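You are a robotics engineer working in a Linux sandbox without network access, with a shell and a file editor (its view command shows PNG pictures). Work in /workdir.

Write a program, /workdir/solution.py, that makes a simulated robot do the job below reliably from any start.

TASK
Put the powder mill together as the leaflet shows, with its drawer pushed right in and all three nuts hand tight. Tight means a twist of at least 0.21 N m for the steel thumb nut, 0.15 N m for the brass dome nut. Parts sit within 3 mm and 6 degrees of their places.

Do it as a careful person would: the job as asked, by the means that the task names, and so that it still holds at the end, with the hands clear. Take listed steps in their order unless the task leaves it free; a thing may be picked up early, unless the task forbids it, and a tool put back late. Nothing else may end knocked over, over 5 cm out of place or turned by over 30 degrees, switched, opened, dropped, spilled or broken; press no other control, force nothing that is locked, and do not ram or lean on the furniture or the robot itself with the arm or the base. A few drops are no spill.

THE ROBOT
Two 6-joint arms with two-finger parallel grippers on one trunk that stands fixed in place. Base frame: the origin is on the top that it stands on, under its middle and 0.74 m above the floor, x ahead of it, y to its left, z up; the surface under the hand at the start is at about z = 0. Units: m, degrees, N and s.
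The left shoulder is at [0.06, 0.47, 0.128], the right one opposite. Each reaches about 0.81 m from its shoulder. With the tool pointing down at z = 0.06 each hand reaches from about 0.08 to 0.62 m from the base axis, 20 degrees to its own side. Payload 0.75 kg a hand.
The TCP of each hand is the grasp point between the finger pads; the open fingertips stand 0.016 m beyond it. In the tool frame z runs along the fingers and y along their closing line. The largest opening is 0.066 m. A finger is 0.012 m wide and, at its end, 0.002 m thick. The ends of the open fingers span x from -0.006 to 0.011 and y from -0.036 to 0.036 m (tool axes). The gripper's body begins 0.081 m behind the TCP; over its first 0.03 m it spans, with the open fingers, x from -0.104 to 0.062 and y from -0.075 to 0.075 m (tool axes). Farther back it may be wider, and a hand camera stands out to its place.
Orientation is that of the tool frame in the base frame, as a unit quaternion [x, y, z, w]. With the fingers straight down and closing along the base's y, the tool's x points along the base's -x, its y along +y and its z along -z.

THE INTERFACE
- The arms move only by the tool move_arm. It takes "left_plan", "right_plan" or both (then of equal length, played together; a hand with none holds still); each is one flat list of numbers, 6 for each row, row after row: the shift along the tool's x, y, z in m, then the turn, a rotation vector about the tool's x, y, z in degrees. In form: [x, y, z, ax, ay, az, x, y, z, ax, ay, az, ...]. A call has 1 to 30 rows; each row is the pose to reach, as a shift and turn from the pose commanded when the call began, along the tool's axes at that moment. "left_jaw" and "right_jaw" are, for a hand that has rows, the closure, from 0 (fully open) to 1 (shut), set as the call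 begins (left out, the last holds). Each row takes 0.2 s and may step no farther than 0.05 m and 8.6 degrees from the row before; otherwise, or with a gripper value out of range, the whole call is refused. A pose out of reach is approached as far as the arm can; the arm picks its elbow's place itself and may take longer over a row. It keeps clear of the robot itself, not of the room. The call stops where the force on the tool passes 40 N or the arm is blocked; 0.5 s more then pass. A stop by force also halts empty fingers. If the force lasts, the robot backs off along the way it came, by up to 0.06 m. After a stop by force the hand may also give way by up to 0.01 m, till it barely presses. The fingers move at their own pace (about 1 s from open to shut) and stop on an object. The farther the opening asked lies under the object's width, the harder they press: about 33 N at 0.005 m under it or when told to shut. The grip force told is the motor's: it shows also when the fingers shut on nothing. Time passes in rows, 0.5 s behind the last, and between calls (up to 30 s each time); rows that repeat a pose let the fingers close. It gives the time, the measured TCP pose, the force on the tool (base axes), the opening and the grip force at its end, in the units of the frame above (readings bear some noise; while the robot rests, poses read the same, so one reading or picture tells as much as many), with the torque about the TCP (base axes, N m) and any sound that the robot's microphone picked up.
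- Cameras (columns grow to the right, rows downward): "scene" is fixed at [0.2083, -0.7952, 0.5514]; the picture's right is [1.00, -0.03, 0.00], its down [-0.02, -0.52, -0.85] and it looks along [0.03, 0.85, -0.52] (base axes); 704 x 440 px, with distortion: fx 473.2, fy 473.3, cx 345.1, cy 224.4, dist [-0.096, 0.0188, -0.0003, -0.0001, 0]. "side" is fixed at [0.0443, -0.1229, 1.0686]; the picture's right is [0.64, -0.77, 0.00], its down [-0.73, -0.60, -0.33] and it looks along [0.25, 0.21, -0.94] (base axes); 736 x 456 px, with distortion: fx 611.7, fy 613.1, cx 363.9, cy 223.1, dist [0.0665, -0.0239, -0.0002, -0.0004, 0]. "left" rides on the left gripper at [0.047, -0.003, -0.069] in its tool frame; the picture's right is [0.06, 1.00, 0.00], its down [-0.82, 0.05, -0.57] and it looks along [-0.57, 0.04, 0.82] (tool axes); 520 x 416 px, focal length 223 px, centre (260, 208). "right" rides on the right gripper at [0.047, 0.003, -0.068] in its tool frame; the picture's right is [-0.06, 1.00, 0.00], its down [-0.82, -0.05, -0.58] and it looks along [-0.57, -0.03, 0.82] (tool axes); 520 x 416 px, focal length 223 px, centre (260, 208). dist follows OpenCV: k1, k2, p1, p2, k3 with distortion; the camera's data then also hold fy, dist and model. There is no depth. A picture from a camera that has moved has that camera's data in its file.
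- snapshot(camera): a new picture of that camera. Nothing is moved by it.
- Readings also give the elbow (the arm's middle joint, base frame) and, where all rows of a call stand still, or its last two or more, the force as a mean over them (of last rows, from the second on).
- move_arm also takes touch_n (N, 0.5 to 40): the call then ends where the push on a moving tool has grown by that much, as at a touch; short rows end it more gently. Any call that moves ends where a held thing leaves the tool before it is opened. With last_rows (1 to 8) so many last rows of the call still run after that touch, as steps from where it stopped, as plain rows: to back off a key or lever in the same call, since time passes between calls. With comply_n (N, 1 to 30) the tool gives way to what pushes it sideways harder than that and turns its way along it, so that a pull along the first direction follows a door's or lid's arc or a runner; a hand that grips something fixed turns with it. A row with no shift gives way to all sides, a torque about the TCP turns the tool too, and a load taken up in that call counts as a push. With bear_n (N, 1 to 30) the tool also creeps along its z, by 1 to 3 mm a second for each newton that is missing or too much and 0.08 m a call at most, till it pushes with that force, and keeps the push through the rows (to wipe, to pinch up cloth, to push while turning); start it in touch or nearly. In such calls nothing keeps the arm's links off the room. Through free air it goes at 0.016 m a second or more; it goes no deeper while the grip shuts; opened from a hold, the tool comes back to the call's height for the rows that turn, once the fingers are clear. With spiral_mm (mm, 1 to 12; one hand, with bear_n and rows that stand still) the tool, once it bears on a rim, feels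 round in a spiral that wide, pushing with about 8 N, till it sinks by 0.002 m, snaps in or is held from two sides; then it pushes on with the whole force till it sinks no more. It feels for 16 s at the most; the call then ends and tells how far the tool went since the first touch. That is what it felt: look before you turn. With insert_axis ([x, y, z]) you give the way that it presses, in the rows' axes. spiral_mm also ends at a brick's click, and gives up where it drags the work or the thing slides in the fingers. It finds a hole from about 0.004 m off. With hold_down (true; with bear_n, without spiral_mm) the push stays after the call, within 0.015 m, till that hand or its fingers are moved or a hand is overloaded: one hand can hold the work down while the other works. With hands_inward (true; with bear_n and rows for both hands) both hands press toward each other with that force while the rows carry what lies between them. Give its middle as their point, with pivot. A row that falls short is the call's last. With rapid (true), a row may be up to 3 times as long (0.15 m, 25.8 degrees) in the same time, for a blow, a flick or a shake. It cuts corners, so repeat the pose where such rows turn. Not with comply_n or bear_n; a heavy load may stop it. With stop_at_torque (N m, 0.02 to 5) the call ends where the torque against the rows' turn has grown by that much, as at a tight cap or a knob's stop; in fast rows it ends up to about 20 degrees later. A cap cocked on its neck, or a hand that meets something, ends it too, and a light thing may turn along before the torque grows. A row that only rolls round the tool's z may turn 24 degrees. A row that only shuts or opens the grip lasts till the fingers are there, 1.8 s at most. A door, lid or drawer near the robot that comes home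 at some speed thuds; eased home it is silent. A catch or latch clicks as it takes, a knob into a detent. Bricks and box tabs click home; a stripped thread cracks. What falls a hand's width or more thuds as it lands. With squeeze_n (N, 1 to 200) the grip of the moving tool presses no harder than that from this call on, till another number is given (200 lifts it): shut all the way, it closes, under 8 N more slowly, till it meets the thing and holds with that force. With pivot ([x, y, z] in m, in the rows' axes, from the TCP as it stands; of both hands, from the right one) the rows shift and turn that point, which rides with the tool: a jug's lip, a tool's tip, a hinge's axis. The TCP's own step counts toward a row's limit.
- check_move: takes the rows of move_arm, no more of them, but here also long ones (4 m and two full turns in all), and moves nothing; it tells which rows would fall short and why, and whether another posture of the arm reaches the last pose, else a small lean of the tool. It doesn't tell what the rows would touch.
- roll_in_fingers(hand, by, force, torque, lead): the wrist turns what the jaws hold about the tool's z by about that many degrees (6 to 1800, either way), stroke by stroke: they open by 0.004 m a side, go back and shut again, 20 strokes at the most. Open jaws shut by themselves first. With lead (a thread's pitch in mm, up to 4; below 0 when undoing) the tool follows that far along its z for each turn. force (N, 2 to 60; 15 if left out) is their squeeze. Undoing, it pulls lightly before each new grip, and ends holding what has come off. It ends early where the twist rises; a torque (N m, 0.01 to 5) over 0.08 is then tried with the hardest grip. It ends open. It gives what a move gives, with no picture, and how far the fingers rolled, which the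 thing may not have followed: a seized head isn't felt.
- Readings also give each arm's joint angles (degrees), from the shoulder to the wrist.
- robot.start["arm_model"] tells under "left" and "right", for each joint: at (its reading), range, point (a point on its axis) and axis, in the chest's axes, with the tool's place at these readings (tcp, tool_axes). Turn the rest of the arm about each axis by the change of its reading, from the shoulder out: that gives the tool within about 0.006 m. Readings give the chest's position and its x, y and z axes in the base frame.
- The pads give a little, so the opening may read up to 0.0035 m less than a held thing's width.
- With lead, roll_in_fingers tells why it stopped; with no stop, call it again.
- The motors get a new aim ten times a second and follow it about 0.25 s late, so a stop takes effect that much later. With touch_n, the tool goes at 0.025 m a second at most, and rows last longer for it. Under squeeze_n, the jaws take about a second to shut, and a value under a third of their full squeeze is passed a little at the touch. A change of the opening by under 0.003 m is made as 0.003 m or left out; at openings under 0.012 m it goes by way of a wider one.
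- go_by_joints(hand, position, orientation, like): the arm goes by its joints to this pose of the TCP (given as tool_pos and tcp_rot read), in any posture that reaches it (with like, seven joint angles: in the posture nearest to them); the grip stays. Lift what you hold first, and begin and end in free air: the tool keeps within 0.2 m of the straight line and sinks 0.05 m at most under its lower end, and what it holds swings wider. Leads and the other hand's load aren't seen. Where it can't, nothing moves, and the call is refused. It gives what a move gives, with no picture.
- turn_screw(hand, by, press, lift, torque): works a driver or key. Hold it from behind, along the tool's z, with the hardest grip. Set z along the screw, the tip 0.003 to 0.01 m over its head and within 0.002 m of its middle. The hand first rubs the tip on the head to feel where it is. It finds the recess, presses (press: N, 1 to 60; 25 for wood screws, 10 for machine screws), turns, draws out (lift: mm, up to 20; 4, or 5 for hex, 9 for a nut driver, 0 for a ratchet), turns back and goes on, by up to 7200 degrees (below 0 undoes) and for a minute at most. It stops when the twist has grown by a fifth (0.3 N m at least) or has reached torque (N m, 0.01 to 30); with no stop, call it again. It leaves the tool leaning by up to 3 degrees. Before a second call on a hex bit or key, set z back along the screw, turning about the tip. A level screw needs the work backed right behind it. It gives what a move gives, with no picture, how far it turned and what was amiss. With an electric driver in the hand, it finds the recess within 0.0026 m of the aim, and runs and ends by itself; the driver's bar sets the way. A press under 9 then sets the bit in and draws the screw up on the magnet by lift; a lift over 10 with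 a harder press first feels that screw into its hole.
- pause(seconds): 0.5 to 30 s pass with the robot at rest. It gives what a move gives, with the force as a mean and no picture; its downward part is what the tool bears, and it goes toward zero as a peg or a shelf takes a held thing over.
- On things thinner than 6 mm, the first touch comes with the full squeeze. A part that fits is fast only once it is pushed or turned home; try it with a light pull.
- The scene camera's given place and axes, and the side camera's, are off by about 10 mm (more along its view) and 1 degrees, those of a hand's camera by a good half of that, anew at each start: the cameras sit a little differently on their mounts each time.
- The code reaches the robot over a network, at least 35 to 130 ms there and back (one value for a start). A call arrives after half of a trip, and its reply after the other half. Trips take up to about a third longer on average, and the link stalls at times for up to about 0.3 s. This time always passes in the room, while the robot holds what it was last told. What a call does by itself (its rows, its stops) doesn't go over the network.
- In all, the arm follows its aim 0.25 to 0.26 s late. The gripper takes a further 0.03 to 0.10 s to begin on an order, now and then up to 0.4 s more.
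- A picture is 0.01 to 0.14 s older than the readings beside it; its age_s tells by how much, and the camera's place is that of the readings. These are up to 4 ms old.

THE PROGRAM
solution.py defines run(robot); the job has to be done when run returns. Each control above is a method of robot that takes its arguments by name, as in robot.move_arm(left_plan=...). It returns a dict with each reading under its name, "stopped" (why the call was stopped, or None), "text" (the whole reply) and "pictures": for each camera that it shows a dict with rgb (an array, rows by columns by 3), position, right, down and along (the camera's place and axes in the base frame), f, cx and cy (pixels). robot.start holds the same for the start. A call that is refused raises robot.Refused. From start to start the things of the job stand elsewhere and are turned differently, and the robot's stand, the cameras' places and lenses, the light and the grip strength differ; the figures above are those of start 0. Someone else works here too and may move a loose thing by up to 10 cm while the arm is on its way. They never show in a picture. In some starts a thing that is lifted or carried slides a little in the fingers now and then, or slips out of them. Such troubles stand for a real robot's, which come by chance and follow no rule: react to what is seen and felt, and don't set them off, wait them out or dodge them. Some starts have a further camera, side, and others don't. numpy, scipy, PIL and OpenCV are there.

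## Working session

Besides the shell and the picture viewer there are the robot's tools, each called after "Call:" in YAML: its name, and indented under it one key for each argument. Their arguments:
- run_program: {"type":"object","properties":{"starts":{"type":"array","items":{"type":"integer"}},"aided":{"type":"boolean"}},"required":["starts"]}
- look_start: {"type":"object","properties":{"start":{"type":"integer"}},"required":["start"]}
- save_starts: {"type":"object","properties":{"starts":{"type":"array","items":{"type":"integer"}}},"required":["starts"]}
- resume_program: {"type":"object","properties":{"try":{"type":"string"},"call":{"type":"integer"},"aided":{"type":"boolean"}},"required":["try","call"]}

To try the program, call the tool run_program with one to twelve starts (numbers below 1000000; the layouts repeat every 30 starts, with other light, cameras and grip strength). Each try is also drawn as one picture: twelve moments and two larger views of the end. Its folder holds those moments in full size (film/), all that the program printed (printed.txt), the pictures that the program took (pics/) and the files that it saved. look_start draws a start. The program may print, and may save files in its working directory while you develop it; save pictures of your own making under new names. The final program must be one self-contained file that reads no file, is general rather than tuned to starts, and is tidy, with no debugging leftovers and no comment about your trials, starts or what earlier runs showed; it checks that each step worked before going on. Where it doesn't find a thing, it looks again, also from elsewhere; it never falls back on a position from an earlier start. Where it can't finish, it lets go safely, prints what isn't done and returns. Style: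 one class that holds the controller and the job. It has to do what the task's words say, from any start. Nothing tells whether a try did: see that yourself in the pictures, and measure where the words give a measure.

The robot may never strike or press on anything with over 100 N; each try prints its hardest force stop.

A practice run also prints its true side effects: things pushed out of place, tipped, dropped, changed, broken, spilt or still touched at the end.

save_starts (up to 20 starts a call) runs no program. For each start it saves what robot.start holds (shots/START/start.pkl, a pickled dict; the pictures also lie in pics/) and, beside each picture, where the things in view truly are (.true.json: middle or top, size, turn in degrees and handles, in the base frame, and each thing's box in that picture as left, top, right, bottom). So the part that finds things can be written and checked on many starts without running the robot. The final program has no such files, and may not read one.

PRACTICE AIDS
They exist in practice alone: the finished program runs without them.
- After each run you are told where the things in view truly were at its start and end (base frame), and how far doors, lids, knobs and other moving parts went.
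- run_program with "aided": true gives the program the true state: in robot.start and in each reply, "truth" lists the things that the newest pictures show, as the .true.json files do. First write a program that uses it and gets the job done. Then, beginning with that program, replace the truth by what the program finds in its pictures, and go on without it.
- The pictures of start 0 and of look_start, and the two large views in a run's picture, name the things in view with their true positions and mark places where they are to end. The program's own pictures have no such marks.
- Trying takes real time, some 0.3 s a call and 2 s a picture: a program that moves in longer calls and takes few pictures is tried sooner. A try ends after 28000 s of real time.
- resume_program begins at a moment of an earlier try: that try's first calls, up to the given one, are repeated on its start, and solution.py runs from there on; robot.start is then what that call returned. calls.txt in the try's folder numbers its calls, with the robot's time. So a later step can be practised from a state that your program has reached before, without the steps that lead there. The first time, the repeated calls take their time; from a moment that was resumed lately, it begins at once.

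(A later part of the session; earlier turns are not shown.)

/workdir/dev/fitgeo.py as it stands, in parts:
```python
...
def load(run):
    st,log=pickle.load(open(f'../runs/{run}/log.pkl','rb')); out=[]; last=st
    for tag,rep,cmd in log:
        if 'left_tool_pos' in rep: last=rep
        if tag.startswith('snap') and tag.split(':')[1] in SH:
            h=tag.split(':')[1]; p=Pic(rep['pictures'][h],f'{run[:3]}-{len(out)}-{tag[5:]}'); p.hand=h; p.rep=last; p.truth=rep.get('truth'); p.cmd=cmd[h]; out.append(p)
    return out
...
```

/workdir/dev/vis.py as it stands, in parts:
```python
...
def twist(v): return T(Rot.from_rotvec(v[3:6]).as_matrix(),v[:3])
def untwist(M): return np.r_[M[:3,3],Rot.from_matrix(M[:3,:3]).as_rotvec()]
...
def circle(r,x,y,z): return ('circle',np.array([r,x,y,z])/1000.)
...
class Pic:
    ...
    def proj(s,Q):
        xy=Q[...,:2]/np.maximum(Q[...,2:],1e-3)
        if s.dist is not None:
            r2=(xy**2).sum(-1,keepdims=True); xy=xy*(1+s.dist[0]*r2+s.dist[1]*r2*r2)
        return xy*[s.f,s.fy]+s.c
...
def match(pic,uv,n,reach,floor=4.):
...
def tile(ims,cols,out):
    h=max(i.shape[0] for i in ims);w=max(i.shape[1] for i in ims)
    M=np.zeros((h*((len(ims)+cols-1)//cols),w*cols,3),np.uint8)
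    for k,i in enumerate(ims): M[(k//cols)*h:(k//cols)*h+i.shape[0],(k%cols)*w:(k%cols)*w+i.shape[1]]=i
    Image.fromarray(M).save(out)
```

```bash
cd /workdir/dev; cat > fing.py <<'EOF'
from fitgeo import *
np.set_printoptions(linewidth=200,suppress=True,precision=2)
pics=load('007_start2'); h='right'
def tool(rep,h): return T(Rot.from_quat(rep[h+'_tcp_rot']).as_matrix(),rep[h+'_tool_pos'])
X0=inv(tool(pics[0].rep,h))@pics[0].nom
X=X0@twist(np.array([-1.25,6.01,18.71,-.26,.02,.09])*np.r_[[.001]*3,[.01745]*3])
print(untwist(X)*np.r_[[1000]*3,[57.3]*3])
# lines: (x,y) at z=z0 and z=z1 ; y is beyond half opening
lines=dict(far=[(-5,.5,14),(-26,2,-30)],nearout=[(6,2,14),(22,9,-25)],nearin=[(6,.5,14),(22,2,-25)],notchn=[(3,1,-3),(16,2,-30)],notchf=[(-1,3,-3),(-18,9,-30)],notchfi=[(-1,1,-3),(-18,2,-30)],tip=[(-4,.5,16),(5,.5,16)])
# rough start from clicked points (1.5x picture)
click=dict(far=[[(258,882,.0661,-1),(105,1248,.0661,-1),(548,858,.0661,1),(778,1248,.0661,1)],[(1105,251,.0329,-1),(1020,624,.0329,-1),(1253,238,.0329,1),(1405,624,.0329,1)]],
 nearout=[[(246,838,.0661,-1),(0,880,.0661,-1),(555,814,.0661,1),(780,821,.0661,1)],[(1100,200,.0329,-1),(780,272,.0329,-1),(1258,195,.0329,1),(1560,218,.0329,1)]],
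 nearin=[[(246,838,.0661,-1),(0,903,.0661,-1),(555,816,.0661,1),(780,846,.0661,1)],[(1098,208,.0329,-1),(870,310,.0329,-1),(1258,199,.0329,1),(1500,265,.0329,1)]],
 notchn=[[(210,905,.0661,-1),(0,1012,.0661,-1),(600,879,.0661,1),(780,942,.0661,1)],[(1078,277,.0329,-1),(900,442,.0329,-1),(1287,260,.0329,1),(1480,385,.0329,1)]],
 notchf=[[(160,930,.0661,-1),(0,1105,.0661,-1),(655,897,.0661,1),(780,1003,.0661,1)],[(1003,342,.0329,-1),(890,505,.0329,-1),(1370,316,.0329,1),(1520,472,.0329,1)]],
 notchfi=[[(210,905,.0661,-1),(35,1248,.0661,-1),(600,879,.0661,1),(780,1150,.0661,1)],[(1078,277,.0329,-1),(982,624,.0329,-1),(1287,260,.0329,1),(1438,624,.0329,1)]],
 tip=[[(246,838,.0661,-1),(258,882,.0661,-1),(555,814,.0661,1),(548,858,.0661,1)],[(1100,207,.0329,-1),(1105,251,.0329,-1),(1256,195,.0329,1),(1253,238,.0329,1)]])
p0=pics[0]
def pts(L,w,s,n=2):
    P=seg(np.array(L[0],float),np.array(L[1],float),n)[0] if n>2 else np.array(L,float)
    return np.c_[P[:,0],s*(P[:,1]+w*500),P[:,2]]/1000
def mk(name,v):
    a,b=lines[name]
    return [(a[0],v[0],v[1]),(b[0],v[2],v[3])] if name=='tip' else [(v[0],v[1],a[2]),(v[2],v[3],b[2])]
out={}
for name in lines:
    a,b=lines[name]; v0=np.array([a[1],a[2],b[1],b[2]] if name=='tip' else [a[0],a[1],b[0],b[1]],float)
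    def res(v):
        o=[]
        for u,vv,w,s in sum(click[name],[]):
            q=(np.array([u,vv-624]) if w>.05 else np.array([u-780,vv]))/1.5-.5
            A,B=p0.proj(app(inv(X),pts(mk(name,v),w,s))); t=(B-A)/np.linalg.norm(B-A); o.append((q-A)@[-t[1],t[0]])
        return np.r_[o,(v-v0)*.02]
    v=least_squares(res,v0).x
    for reach in(4,3,2,2):
        D=[]
        for p in pics[1:]:
            w=p.rep[h+'_gripper_width']
            for s in(1,-1):
                uv=p.proj(app(inv(X),pts(mk(name,v),w,s,30))); t=uv[-1]-uv[0]; t/=np.linalg.norm(t); n=np.tile([-t[1],t[0]],(30,1))
                off,wt=match(p,uv,n,reach,floor=2); wt*=(uv[:,0]>3)&(uv[:,0]<516)&(uv[:,1]<412); D.append((w,s,uv+off[:,None]*n,n,wt))
        o=least_squares(lambda v:np.concatenate([((p0.proj(app(inv(X),pts(mk(name,v),w,s,30)))-u)*n).sum(1)*np.sqrt(wt) for w,s,u,n,wt in D]+[(v-v0)*.02]),v,loss='cauchy',f_scale=.5); v=o.x
    out[name]=mk(name,v); print(name,np.array(out[name]).ravel(),np.median(np.abs(o.fun[o.fun!=0])))
ims=[]
for p in (pics[1],pics[4]):
    im=cv2.resize((255*(p.rgb/255.)**.5).astype(np.uint8),None,fx=1.6,fy=1.6)
    for L in out.values():
        for s in(1,-1):
            for u in p.proj(app(inv(X),pts(L,p.rep[h+'_gripper_width'],s,30))): cv2.circle(im,tuple(((u+.5)*1.6).astype(int)),1,(0,255,255),-1)
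    ims.append(im)
tile(ims,2,'../tmp/a.png')
EOF
python3 fing.py
```

```text
[ 30.72  -0.52 -55.96 -27.02 -28.66  90.27]
far [ -1.63   0.06  14.   -17.34   4.47 -30.  ] 0.2090910662768688
nearout [ 10.23  -2.89  14.    17.82  15.77 -25.  ] 0.30579786133603404
nearin [ 10.61  -2.51  14.    15.67   6.26 -25.  ] 0.4215684842074455
notchn [  3.28   1.44  -3.     8.66   4.05 -30.  ] 0.13486493285384243
notchf [  2.9    6.76  -3.    -7.83  19.55 -30.  ] 0.20001159512987182
notchfi [  2.09   1.94  -3.    -7.35   4.5  -30.  ] 0.21993641411042106
tip [-4.    0.41 16.65  5.   -0.52 15.07] 0.4588669366595165
```

```bash
cd /workdir; ls; ls dev; wc -l dev/*.py; cat dev/base.py dev/kin.py dev/ex2.py
```

```text
dev
pics
runs
shots
solution.py
start0
tmp
__pycache__
base.py
chk0.py
ex2.py
fing.py
fitgeo.py
fitgeo2.py
fix1.py
fix2.py
geo.py
kerr.py
kin.py
lay.py
lens.py
mont.py
rough.py
vis.py
zoom.py
   37 dev/base.py
   14 dev/chk0.py
   39 dev/ex2.py
   51 dev/fing.py
   72 dev/fitgeo.py
   48 dev/fitgeo2.py
    7 dev/fix1.py
    9 dev/fix2.py
   27 dev/geo.py
   26 dev/kerr.py
   41 dev/kin.py
   27 dev/lay.py
   20 dev/lens.py
   15 dev/mont.py
   29 dev/rough.py
  148 dev/vis.py
    7 dev/zoom.py
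  617 total
import numpy as np, pickle, os, sys, time
from scipy.spatial.transform import Rotation as Rot
DOWN = np.array([[-1.,0,0],[0,1,0],[0,0,-1]])
def Rz(d): return Rot.from_euler('z',d,degrees=True).as_matrix()
def Ry(d): return Rot.from_euler('y',d,degrees=True).as_matrix()
def Rx(d): return Rot.from_euler('x',d,degrees=True).as_matrix()
class Ex:
    def __init__(s, robot):
        s.r=robot; s.last=robot.start; s.log=[]; s.cmd={}
        for h in('left','right'):
            s.cmd[h]=s.pose(h)
    def pose(s,h):
        return np.array(s.last[h+'_tool_pos']), Rot.from_quat(s.last[h+'_tcp_rot']).as_matrix()
    def note(s,tag,rep):
        if 'left_tool_pos' in rep: s.last=rep
        s.log.append((tag,rep,dict(s.cmd)))
        return rep
    def move(s,h,p,R,step=0.04,astep=8,hold=0,jaw=None,**kw):
        p=np.array(p,float)
        while True:
            p0,R0=s.cmd[h]
            d=R0.T@(p-p0); rv=Rot.from_matrix(R0.T@R).as_rotvec(degrees=True)
            n=int(max(1,np.ceil(np.linalg.norm(d)/step),np.ceil(np.linalg.norm(rv)/astep)))
            m=min(n,30-hold)
            rows=[np.r_[d,rv]*(k+1)/n for k in range(m)]
            rows+= [rows[-1]]*hold
            a={h+'_plan':[float(x) for x in np.ravel(rows)]}
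            if jaw is not None: a[h+'_jaw']=jaw
            rep=s.r.move_arm(**a,**kw)
            s.cmd[h]=(p0+R0@rows[-1][:3],R0@Rot.from_rotvec(rows[-1][3:],degrees=True).as_matrix())
            s.note('move',rep)
            if rep['stopped']: print('STOP',rep['stopped']); return rep
            if m==n: return rep
    def snap(s,c,tag=''):
        return s.note('snap:'+c+':'+tag,s.r.snapshot(camera=c))
    def save(s):
        pickle.dump((s.r.start,s.log),open('log.pkl','wb'))
import numpy as np
from scipy.spatial.transform import Rotation as Rot
from base import Rx,Ry,Rz,DOWN
SH={'left':np.array([0.06,0.47,0.128]),'right':np.array([0.06,-0.47,0.128])}
SG={'left':-1.,'right':1.}
LIM=np.array([[-175,175],[-104,70],[2,178],[-175,175],[-105,126],[-175,175.]])
L3=0.1997
def q6(rep,h):
    q=np.array(rep[h+'_joint angles']); return q[[0,1,3,4,5,6]]
def fk(h,q,frames=False):
    s=SG[h]
    R1=Rz(s*q[0]); R2=R1@Ry(q[1]); el=SH[h]+R2@[0.06,0,0.3]
    R3=R2@Ry(q[2]); w=el+R3@[0,0,0.3]
    R4=R3@Rz(s*q[3]); R5=R4@Ry(q[4]); R6=R5@Rz(s*q[5])
    p=w+R6@[0,0,L3]
    if frames:
        return p,R6,[SH[h],SH[h],el,w,w,w],[s*R1[:,2],R2[:,1],R3[:,1],s*R4[:,2],R5[:,1],s*R6[:,2]]
    return p,R6
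def ik(h,p,R,flip=False):
    s=SG[h]; w=np.asarray(p)-R[:,2]*L3-SH[h]
    q1=np.degrees(np.arctan2(w[1],w[0])); r=np.hypot(w[0],w[1]); d=np.hypot(r,w[2])
    a=np.hypot(.06,.3); b=.3; off=np.degrees(np.arctan2(.06,.3))
    c=(d*d-a*a-b*b)/(2*a*b)
    if abs(c)>1: return None
    e=np.arccos(c)
    q2=np.degrees(np.arctan2(r,w[2])-np.arctan2(b*np.sin(e),a+b*np.cos(e)))-off
    q3=np.degrees(e)+off
    M=(Rz(q1)@Ry(q2+q3)).T@R
    q5=np.degrees(np.arccos(np.clip(M[2,2],-1,1))); q4=np.degrees(np.arctan2(M[1,2],M[0,2])); q7=np.degrees(np.arctan2(M[2,1],-M[2,0]))
    if flip: q5=-q5; q4=(q4+360)%360-180; q7=(q7+360)%360-180
    return np.array([s*q1,q2,q3,s*q4,q5,s*q7])
def ok(q,m=3): return q is not None and np.all(q>LIM[:,0]+m) and np.all(q<LIM[:,1]-m) and q[2]>22
if __name__=='__main__':
    import pickle
    for st in (0,2,14):
        d=pickle.load(open(f'/workdir/shots/{st}/start.pkl','rb'))
        for h in SH:
            q=np.array(d['arm_model'][h]['at'])[[0,1,3,4,5,6]]
            p,R,pts,ax=fk(h,q,True); Rm=Rot.from_quat(d[h+'_tcp_rot']).as_matrix()
            print(h,np.round((p-d[h+'_tool_pos'])*1000,1),np.round(Rot.from_matrix(R.T@Rm).as_rotvec(degrees=True),2),np.round(ik(h,d[h+'_tool_pos'],Rm)-q,2), np.abs(np.array(ax)-np.array(d['arm_model'][h]['axis'])[[0,1,3,4,5,6]]).max())
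            c=d['pictures'][h]; print('   cam',np.round(Rm.T@(c['position']-d[h+'_tool_pos']),4),np.round(Rm.T@np.c_[c['right'],c['down'],c['along']],3).T.tolist())
from base import *
from kin import *
CAMP=np.array([0.047,0,-0.068]); CAMA=np.array([-0.574,0,0.819])
def orient(h,p,lean,roll):
    az=np.degrees(np.arctan2(p[1]-SH[h][1],p[0]-SH[h][0]))
    return Rz(az)@Ry(-lean)@Rz(roll)@DOWN
class Ex2(Ex):
    def goq(s,h,p,R,jaw=None,hold=0,**kw):
        q1=ik(h,p,R)
        if not ok(q1): print('unreachable',h,np.round(p,3),q1); return None
        q0=ik(h,*s.cmd[h])
        n=1
        while True:
            P=[fk(h,q0+(q1-q0)*k/n) for k in range(n+1)]
            if all(np.linalg.norm(a[0]-b[0])<0.04 and Rot.from_matrix(a[1].T@b[1]).magnitude()<np.radians(7.5) for a,b in zip(P,P[1:])): break
            n+=1
        P=P[1:]+[P[-1]]*hold
        while P:
            p0,R0=s.cmd[h]; rows=[]
            for pp,RR in P[:20]: rows.append(np.r_[R0.T@(pp-p0),Rot.from_matrix(R0.T@RR).as_rotvec(degrees=True)])
            a={h+'_plan':[float(x) for x in np.ravel(rows)]}
            if jaw is not None: a[h+'_jaw']=jaw
            rep=s.r.move_arm(**a,**kw); s.cmd[h]=P[:20][-1]; P=P[20:]
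            s.note('move',rep)
            bad=[k for k in rep if 'reach' in k or 'short' in k]
            if rep['stopped'] or bad:
                print('STOP',rep['stopped'],[(k,rep[k]) for k in bad]); s.cmd[h]=s.pose(h); return rep
        return rep
    def view(s,h,target,dist,lean,roll,tag='',zmin=0.0,off=0):
        R=orient(h,target,lean,roll)
        a=Ry(-off)@CAMA
        p=np.array(target)-R@(a*dist+CAMP)
        if p[2]<zmin: print('too low',tag,p); return
        if s.goq(h,p,R,hold=1) is None: return
        r=s.snap(h,tag); print(tag,np.round(p,3),np.round((s.pose(h)[0]-p)*1000,1)); return r
    def up(s,h,z=0.26):
        p,R=s.cmd[h]; p=p.copy(); p[2]=max(z,p[2])
        while not ok(ik(h,p,R)): p[:2]+= (SH[h][:2]-p[:2])*0.03
        s.goq(h,p,R)
```

```bash
cd /workdir; cat dev/vis.py dev/geo.py; cat solution.py
```

```text
"""dev version of the model based vision (mm inside shapes -> m)"""
import numpy as np, cv2, json, pickle
from scipy.spatial.transform import Rotation as Rot
from scipy.optimize import least_squares
from PIL import Image

def T(R=None,p=(0,0,0)):
    M=np.eye(4); M[:3,3]=p
    if R is not None: M[:3,:3]=R
    return M
def twist(v): return T(Rot.from_rotvec(v[3:6]).as_matrix(),v[:3])
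def untwist(M): return np.r_[M[:3,3],Rot.from_matrix(M[:3,:3]).as_rotvec()]
def flat(x,y,yaw=0,z=0): return twist(np.array([x,y,z,0,0,yaw]))
def inv(M): return T(M[:3,:3].T,-M[:3,:3].T@M[:3,3])
def app(M,P): return P@M[:3,:3].T+M[:3,3]

def box(x0,x1,y0,y1,z0,z1): return ('box',np.array([[x0,y0,z0],[x1,y1,z1]])/1000.)
def lathe(rows,at=(0,0),axis='z'):
    M=T(np.eye(3) if axis=='z' else np.array([[0,0,1.],[1,0,0],[0,1,0]]))
    M[:3,3]=M[:3,:3]@np.r_[at,0]/1000.
    return ('lathe',np.array(rows,float)/1000.,M)   # rows: z, outer, inner
def circle(r,x,y,z): return ('circle',np.array([r,x,y,z])/1000.)
def poly(pts): return ('poly',np.array(pts)/1000.)

def seg(a,b,n):
    t=(np.arange(n)+.5)/n
    return a+np.outer(t,b-a),np.tile((b-a)/(np.linalg.norm(b-a)+1e-9),(n,1))
def ring(r,c,n):
    a=(np.arange(n)+.5)*2*np.pi/n
    return np.c_[r*np.cos(a),r*np.sin(a),0*a]+c,np.c_[-np.sin(a),np.cos(a),0*a]
def outline(shape,eye,ref=None,step=0.003):
    """points and tangents of all edges; ref gives the counts"""
    P,D,I=[],[],[]
    def add(pd,M=None):
        p,d=pd
        if M is not None: p,d=app(M,p),d@M[:3,:3].T
        P.append(p);D.append(d);I.append(np.full(len(p),len(I)))
    for s,s0 in zip(shape,ref or shape):
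        cnt=lambda L,m=2:max(m,int(L/step))
        if s[0]=='box':
            B=s[1]
            for ax in range(3):
                u,v=(ax+1)%3,(ax+2)%3
                for i in(0,1):
                    for j in(0,1):
                        a=B[0].copy();a[u]=B[i,u];a[v]=B[j,v];b=a.copy();b[ax]=B[1,ax]
                        add(seg(a,b,cnt(s0[1][1,ax]-s0[1][0,ax])))
        elif s[0]=='circle': add(ring(s[1][0],s[1][1:],cnt(6.28*s0[1][0],12)))
        elif s[0]=='poly':
            for k in range(len(s[1])-1): add(seg(s[1][k],s[1][k+1],cnt(np.linalg.norm(s0[1][k]-s0[1][k+1]))))
        else:
            rows,M=s[1],s[2]; r0=s0[1]; e=app(inv(M),eye); rho=np.hypot(e[0],e[1]); ph=np.arctan2(e[1],e[0])
            for k,(z,ro,ri) in enumerate(rows):
                for c,r in((1,ro),(2,ri)):
                    if r0[k,c]<=0: continue
                    if 0<k<len(rows)-1:
                        a,b=r0[k,[0,c]]-r0[k-1,[0,c]],r0[k+1,[0,c]]-r0[k,[0,c]]
                        if np.linalg.norm(a)<1e-6: continue
                        if np.linalg.norm(b)<1e-6: b=r0[min(k+2,len(rows)-1),[0,c]]-r0[k,[0,c]]
                        if a@b>0.9*np.linalg.norm(a)*np.linalg.norm(b): continue
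                    add(ring(r,[0,0,z],cnt(6.28*r0[k,c],12)),M)
                if k and r0[k,0]-r0[k-1,0]>0.001:
                    z0,ra=rows[k-1,:2]
                    c=(ra+(ro-ra)/(z-z0)*(e[2]-z0))/(rho+1e-9)
                    for sg in(1,-1):
                        a=ph+sg*np.arccos(np.clip(c,-1,1)); u=np.array([np.cos(a),np.sin(a),0])
                        p,d=seg(u*ra+[0,0,z0],u*ro+[0,0,z],cnt(r0[k,0]-r0[k-1,0],1))
                        add((p,d*(abs(c)<1)),M)
    return np.vstack(P),np.vstack(D),np.concatenate(I)

def blocked(shape,P,eye,eps=0.0002):
    out=np.zeros(len(P),bool)
    for s in shape:
        if s[0]=='box': a,b,lo,hi=P,eye,s[1][0]+eps,s[1][1]-eps
        elif s[0]=='lathe':
            Mi=inv(s[2]); a,b=app(Mi,P),app(Mi,eye); r=s[1][:,1].max()
            lo,hi=np.array([-r,-r,s[1][0,0]+eps]),np.array([r,r,s[1][-1,0]-eps])
        else: continue
        d=b-a+1e-12; t0,t1=(lo-a)/d,(hi-a)/d
        ta,tb=np.maximum(np.minimum(t0,t1).max(1),0),np.minimum(np.maximum(t0,t1).min(1),1)
        hit=ta<tb
        if s[0]=='lathe' and hit.any():
            i=np.flatnonzero(hit); t=ta[i,None]+(tb-ta)[i,None]*np.linspace(0,1,40)
            Q=a[i,None]+t[...,None]*d[i,None]; r=np.hypot(Q[...,0],Q[...,1]); z=s[1][:,0]+np.arange(len(s[1]))*1e-7
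            ri=np.interp(Q[...,2],z,s[1][:,2])
            hit[i]=((r<np.interp(Q[...,2],z,s[1][:,1])-eps)&((r>ri+eps)|(ri<=0))).any(1)
        out|=hit
    return out

class Pic:
    def __init__(s,d,name=''):
        s.name=name; s.rgb=d['rgb']; s.f=d['f']; s.fy=d.get('fy',d['f']); s.c=np.array([d['cx'],d['cy']])-0.5
        s.dist=d.get('dist'); R=np.c_[d['right'],d['down'],d['along']]
        s.nom=T(Rot.from_matrix(R).as_matrix(),d['position']); s.pose=s.nom.copy()
        s.img=cv2.GaussianBlur(s.rgb.astype(np.float32)**2,(0,0),0.6)
        s.mask=np.zeros(s.rgb.shape[:2],bool)
    def proj(s,Q):
        xy=Q[...,:2]/np.maximum(Q[...,2:],1e-3)
        if s.dist is not None:
            r2=(xy**2).sum(-1,keepdims=True); xy=xy*(1+s.dist[0]*r2+s.dist[1]*r2*r2)
        return xy*[s.f,s.fy]+s.c
def loadpic(path):
    d=json.load(open(path+'.json')); d['rgb']=np.array(Image.open(path+'.png').convert('RGB')); return Pic(d,path.split('/')[-1])

def visible(pic,cam,scene,k,ref=None,step=0.003):
    """scene: list of (shape,pose); samples of thing k that the camera sees"""
    shape,M=scene[k]; C=inv(cam)@M
    P,D,I=outline(shape,inv(C)[:3,3],ref,step)
    Q=app(C,P); uv=pic.proj(Q); t=pic.proj(Q+1e-4*D@C[:3,:3].T)-uv; L=np.linalg.norm(t,axis=1)
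    h,w=pic.mask.shape
    good=(Q[:,2]>0.02)&(L>0.25e-4*pic.f/np.maximum(Q[:,2],.02))&(uv[:,0]>4)&(uv[:,0]<w-5)&(uv[:,1]>4)&(uv[:,1]<h-5)
    i=np.flatnonzero(good); i=i[~pic.mask[uv[i,1].round().astype(int),uv[i,0].round().astype(int)]]
    W=app(M,P)
    for sh,N in scene:
        Ni=inv(N); i=i[~blocked(sh,app(Ni,W[i]),app(Ni,cam[:3,3]))]
    t=t[i]/L[i,None]
    return i,uv[i],np.c_[-t[:,1],t[:,0]],I[i]

def profiles(pic,uv,n,reach,ds=0.5):
    s=np.arange(-reach-ds*2,reach+ds*2.5,ds); t=np.c_[n[:,1],-n[:,0]]
    acc=0
    for o in(-1.2,0,1.2):
        X=(uv+o*t)[:,None]+s[None,:,None]*n[:,None]
        acc=acc+cv2.remap(pic.img,X[...,0].astype(np.float32),X[...,1].astype(np.float32),cv2.INTER_LINEAR,borderMode=cv2.BORDER_REPLICATE)/3
    from scipy.ndimage import gaussian_filter1d
    lev=np.sqrt(gaussian_filter1d(acc.mean(2),8,axis=1,mode='nearest'))[:,1:-1]
    g=np.linalg.norm(acc[:,2:]-acc[:,:-2],axis=2)/(2*ds)/(2*lev+20)
    return s[1:-1],g,acc[:,1:-1].mean(2)
def match(pic,uv,n,reach,floor=4.):
    if len(uv)==0: return np.zeros(0),np.zeros(0)
    s,g,b=profiles(pic,uv,n,reach)
    peak=(g[:,1:-1]>=g[:,:-2])&(g[:,1:-1]>g[:,2:])&(g[:,1:-1]>floor)
    sc=peak*np.sqrt(np.minimum(g[:,1:-1],40))*np.exp(-0.5*(s[1:-1]/(0.6*reach))**2)
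    j=sc.argmax(1)+1; r=np.arange(len(j)); a,b,c=g[r,j-1],g[r,j],g[r,j+1]
    off=s[j]+0.5*0.5*(a-c)/np.minimum(a-2*b+c,-1e-6)
    return off,np.where(sc.max(1)>0,np.minimum(b/20,1),0)

def draw(pic,cam,scene,scale=2,ks=None,step=0.002):
    im=cv2.resize(pic.rgb,None,fx=scale,fy=scale,interpolation=cv2.INTER_CUBIC)
    for k in (range(len(scene)) if ks is None else ks):
        i,uv,n,_=visible(pic,cam,scene,k,step=step)
        for u in uv: cv2.circle(im,tuple(((u+.5)*scale*16-8).round().astype(int)),8,(0,255,255),-1,cv2.LINE_AA,4)
    return im
def tile(ims,cols,out):
    h=max(i.shape[0] for i in ims);w=max(i.shape[1] for i in ims)
    M=np.zeros((h*((len(ims)+cols-1)//cols),w*cols,3),np.uint8)
    for k,i in enumerate(ims): M[(k//cols)*h:(k//cols)*h+i.shape[0],(k%cols)*w:(k%cols)*w+i.shape[1]]=i
    Image.fromarray(M).save(out)
from vis import *
G=dict(px0=-100,px1=60,py=68,pz=8, wx0=-50,wx1=50,wy=58,oy=30,tz0=45,tz1=68,tx0=-52,tx1=52,ty=63,so=30,si=24,sz=75,hr=4.5,h2r=3,h2x=13,
  post=52,pr=6,pz1=140,sr=4,sz1=162, tabx=0,tabw=10,taby=88,
  nr=14,nh=14,ni=4, cr=12,ch=18,ci=6.5, bl=67,bw=11,bh=12,bc=6.5,be=4.5,bp=52, rr=23,rh=22,ri=18,rb=14,
  dx0=-45,dx1=45,dw=28,dh=33,dt=4,df=3,kz=17,kr=8,k0=-62,k1=-54,kn=3,
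  dr=12.5,dh1=12,ddr=9,dh2=22,
  hR=43,hH=54,hb=38,hn=27,hnz=14,hi=41,hni=22,hniz=16,
  ce0=-48,ce1=48,ckb=7,ckm=20,ckn=38,ckt=6.5,c0=-36,c1=36,cw=11,ct=8,chr=11,chh=14,ckr=10,ckz=44,chex=5.8,
  bs=17,bz=24,s0=24,sb=12,s1=48,sbt=8,ss=6,s2=118,sh=5.5,s3=136,st=3.5,s4=149)
def shapes(g):
    g=type('g',(),g); S={}
    S['mill']=[box(g.px0,g.px1,-g.py,g.py,0,g.pz),box(g.wx0,g.wx1,g.oy,g.wy,g.pz,g.tz0),box(g.wx0,g.wx1,-g.wy,-g.oy,g.pz,g.tz0),box(g.tx0,g.tx1,-g.ty,g.ty,g.tz0,g.tz1),
      lathe([(g.tz1,g.so,g.si),(g.sz,g.so,g.si)]),circle(g.hr,0,0,g.tz1),circle(g.h2r,g.h2x,0,g.tz1),circle(g.h2r,-g.h2x,0,g.tz1)]+\
      [lathe([(g.tz1,g.pr,0),(g.pz1,g.pr,0),(g.pz1,g.sr,0),(g.sz1,g.sr,0)],(0,s*g.post)) for s in(1,-1)]+\
      [poly([(g.tabx-g.tabw,s*g.py,2),(g.tabx-g.tabw,s*g.taby,2),(g.tabx+g.tabw,s*g.taby,2),(g.tabx+g.tabw,s*g.py,2)]) for s in (1,-1)]
    S['nut']=[lathe([(0,g.nr,g.ni),(g.nh,g.nr,g.ni)])]
    S['collar']=[lathe([(0,g.cr,g.ci),(g.ch,g.cr,g.ci)])]
    S['bar']=[box(-g.bl,g.bl,-g.bw,g.bw,0,g.bh),circle(g.bc,0,0,g.bh),circle(g.be,g.bp,0,g.bh),circle(g.be,-g.bp,0,g.bh)]
    S['ring']=[lathe([(0,g.rr,g.rb),(g.rh,g.rr,g.ri)])]
    S['drawer']=[box(g.dx0,g.dx1,-g.dw,g.dw,0,g.dh),poly([(g.dx0+g.dt,-g.dw+g.dt,g.dh),(g.dx1-g.dt,-g.dw+g.dt,g.dh),(g.dx1-g.dt,g.dw-g.dt,g.dh),(g.dx0+g.dt,g.dw-g.dt,g.dh),(g.dx0+g.dt,-g.dw+g.dt,g.dh)]),
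       lathe([(g.k0,g.kr,0),(g.k1,g.kr,0),(g.k1,g.kn,0),(g.dx0,g.kn,0)],(0,g.kz),'x')]
    a=np.radians([0,25,50,70]); 
    S['dome']=[lathe([(0,g.dr,0),(g.dh1,g.dr,0)]+[(g.dh1+(g.dh2-g.dh1)*np.sin(x),g.ddr*np.cos(x),0) for x in a]+[(g.dh2,0,0)])]
    S['hopper']=[lathe([(0,g.hn,g.hni),(g.hnz,g.hn,g.hni),(g.hb,g.hR,g.hi),(g.hH,g.hR,g.hi)])]
    S['crank']=[box(g.ce0,g.ce1,-g.cw,g.cw,0,g.ct),lathe([(g.ct,g.chr,g.chex),(g.chh,g.chr,g.chex)],(g.c0,0)),lathe([(g.ct,g.ckb,0),(g.ckm,g.ckr,0),(g.ckn,g.ckr,0),(g.ckz,g.ckt,0)],(g.c1,0))]
    S['spindle']=[box(-g.bs,g.bs,-g.bs,g.bs,0,g.bz),lathe([(g.s0,g.sb,0),(g.s1,g.sbt,0),(g.s1,g.ss,0),(g.s2,g.ss,0),(g.s2,g.sh,0),(g.s3,g.sh,0),(g.s3,g.st,0),(g.s4,g.st,0)])]
    return S
import sys
sys.path.insert(0,'/workdir/dev')
from ex2 import *
np.set_printoptions(linewidth=200,suppress=True,precision=2)
def run(robot):
    e=Ex2(robot); h='right'
    p0=np.array([0.3,-0.12,0.22]); R0=orient(h,p0,0,0)
    e.goq(h,p0,R0); q0=ik(h,p0,R0)
    def show(tag):
        q=ik(h,*e.pose(h)); qc=ik(h,*e.cmd[h]); p,R,pts,ax=fk(h,q,True); F=np.array(e.last[h+'_force']); M=np.array(e.last[h+'_moment'])
        tau=np.array([a@(M+np.cross(p-c,F)) for a,c in zip(ax,pts)])
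        print(tag,'cmd',qc-q0,'q',q-q0,'tau',tau,'t',e.last['t'])
    show('go')
    e.note('p',robot.pause(seconds=3)); show('pause')
    for a in (0.2,0.4,0.8,1.2,2.0,3.0,2.6,2.2,1.8,1.4,1.0,0.5,0,-1,-0.5,0,0.5,1,1.2,1.4,1.6):
        e.move(h,*fk(h,q0+a)); show(a)
    e.note('p',robot.pause(seconds=5)); show('pause')
    e.move(h,*e.cmd[h],hold=5); show('hold')
    for j in (1,0.75,0.5,0.25,0):
        r=e.move(h,*e.cmd[h],jaw=j); print(j,r[h+'_gripper_width'],r[h+'_gripper_force'],r['t']); e.snap(h,'jaw')
    e.save()
```

```bash
cd /workdir; cat dev/mont.py; ls shots/0 shots/0/pics; ls runs; ls runs/006_start2/pics | head -80 | tr '\n' ' '; cat shots/0/pics/000_right.true.json | head -c 1500
```

```text
import sys,glob
from PIL import Image, ImageDraw
def mont(files,out,cols=3,scale=1,rot=False,crop=None):
    ims=[Image.open(f).convert('RGB') for f in files]
    if crop: ims=[i.crop(crop) for i in ims]
    if rot: ims=[i.rotate(180) for i in ims]
    ims=[i.resize((int(i.width*scale),int(i.height*scale)),Image.LANCZOS) for i in ims]
    w=max(i.width for i in ims);h=max(i.height for i in ims)
    M=Image.new('RGB',(w*cols,h*((len(ims)+cols-1)//cols)))
    for k,i in enumerate(ims):
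        ImageDraw.Draw(i).text((3,3),files[k].split('/')[-1],fill=(255,255,0))
        M.paste(i,((k%cols)*w,(k//cols)*h))
    M.save(out)
if __name__=='__main__':
    mont(sys.argv[4:],sys.argv[1],int(sys.argv[2]),float(sys.argv[3]))
shots/0:
pics
start.pkl

shots/0/pics:
000_left.json
000_left.png
000_left.true.json
000_right.json
000_right.png
000_right.true.json
000_scene.json
000_scene.png
000_scene.true.json
000_side.json
000_side.png
000_side.true.json
003_start2
004_start2
005_start2
006_start2
007_start2
000_left.json 000_left.png 000_right.json 000_right.png 000_scene.json 000_scene.png 000_side.json 000_side.png 004_right.json 004_right.png 010_right.json 010_right.png 016_right.json 016_right.png 021_right.json 021_right.png 025_right.json 025_right.png 031_right.json 031_right.png 036_right.json 036_right.png 041_right.json 041_right.png 045_right.json 045_right.png 051_right.json 051_right.png 056_right.json 056_right.png 060_right.json 060_right.png 062_right.json 062_right.png 069_left.json 069_left.png 074_left.json 074_left.png 080_left.json 080_left.png 086_left.json 086_left.png 094_left.json 094_left.png 102_left.json 102_left.png 107_left.json 107_left.png 111_left.json 111_left.png 117_left.json 117_left.png 123_left.json 123_left.png 129_left.json 129_left.png {"time_s": 0.0, "things": [{"name": "powder drawer", "centre": [0.161, 0.164, 0.017], "size": [0.056, 0.107, 0.033], "yaw": -67.0, "tilt": 0, "foot_top_z": [0.0, 0.033]}, {"name": "ring burr", "centre": [0.215, 0.397, 0.011], "size": [0.046, 0.046, 0.022], "yaw": -87.0, "tilt": 0, "foot_top_z": [0.0, 0.022]}, {"name": "burr spindle", "centre": [0.369, 0.305, 0.078], "size": [0.024, 0.024, 0.141], "yaw": -87.0, "tilt": 0, "foot_top_z": [0.008, 0.149]}, {"name": "brass hopper", "centre": [0.49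, 0.28, 0.027], "size": [0.086, 0.086, 0.054], "yaw": 84.0, "tilt": 0, "foot_top_z": [0.0, 0.054]}, {"name": "green bridge bar", "centre": [0.398, -0.161, 0.006], "size": [0.134, 0.022, 0.012], "yaw": -102.0, "tilt": 0, "foot_top_z": [0.0, 0.012], "box": [183, 156, 264, 179]}, {"name": "cream spacer collar", "centre": [0.322, -0.353, 0.009], "size": [0.024, 0.023, 0.018], "yaw": -107.0, "tilt": 0, "foot_top_z": [0.0, 0.018], "box": [82, 126, 106, 145]}, {"name": "red crank", "centre": [0.315, 0.138, 0.022], "size": [0.096, 0.024, 0.044], "yaw": -165.0, "tilt": 0, "foot_top_z": [0.0, 0.044], "box": [413, 53, 453, 130]}, {"name": "steel thumb nut", "centre": [0.305, -0.085, 0.007], "size": [0.028, 0.028, 0.014], "yaw": 132.0, "tilt": 0, "foot_top_z": [0.0, 0.014], "box": [253, 92, 273, 115]}, {"name": "steel thumb nut", "centre": [0.228, -0.226, 0.007], "size": [0.028, 0.028, 0.014], "yaw": -22.0, "tilt": 0, "foot_top_z": [0.0, 0.014], "box": [134, 38, 160, 65]}, {"name": "brass dome nut", "
```

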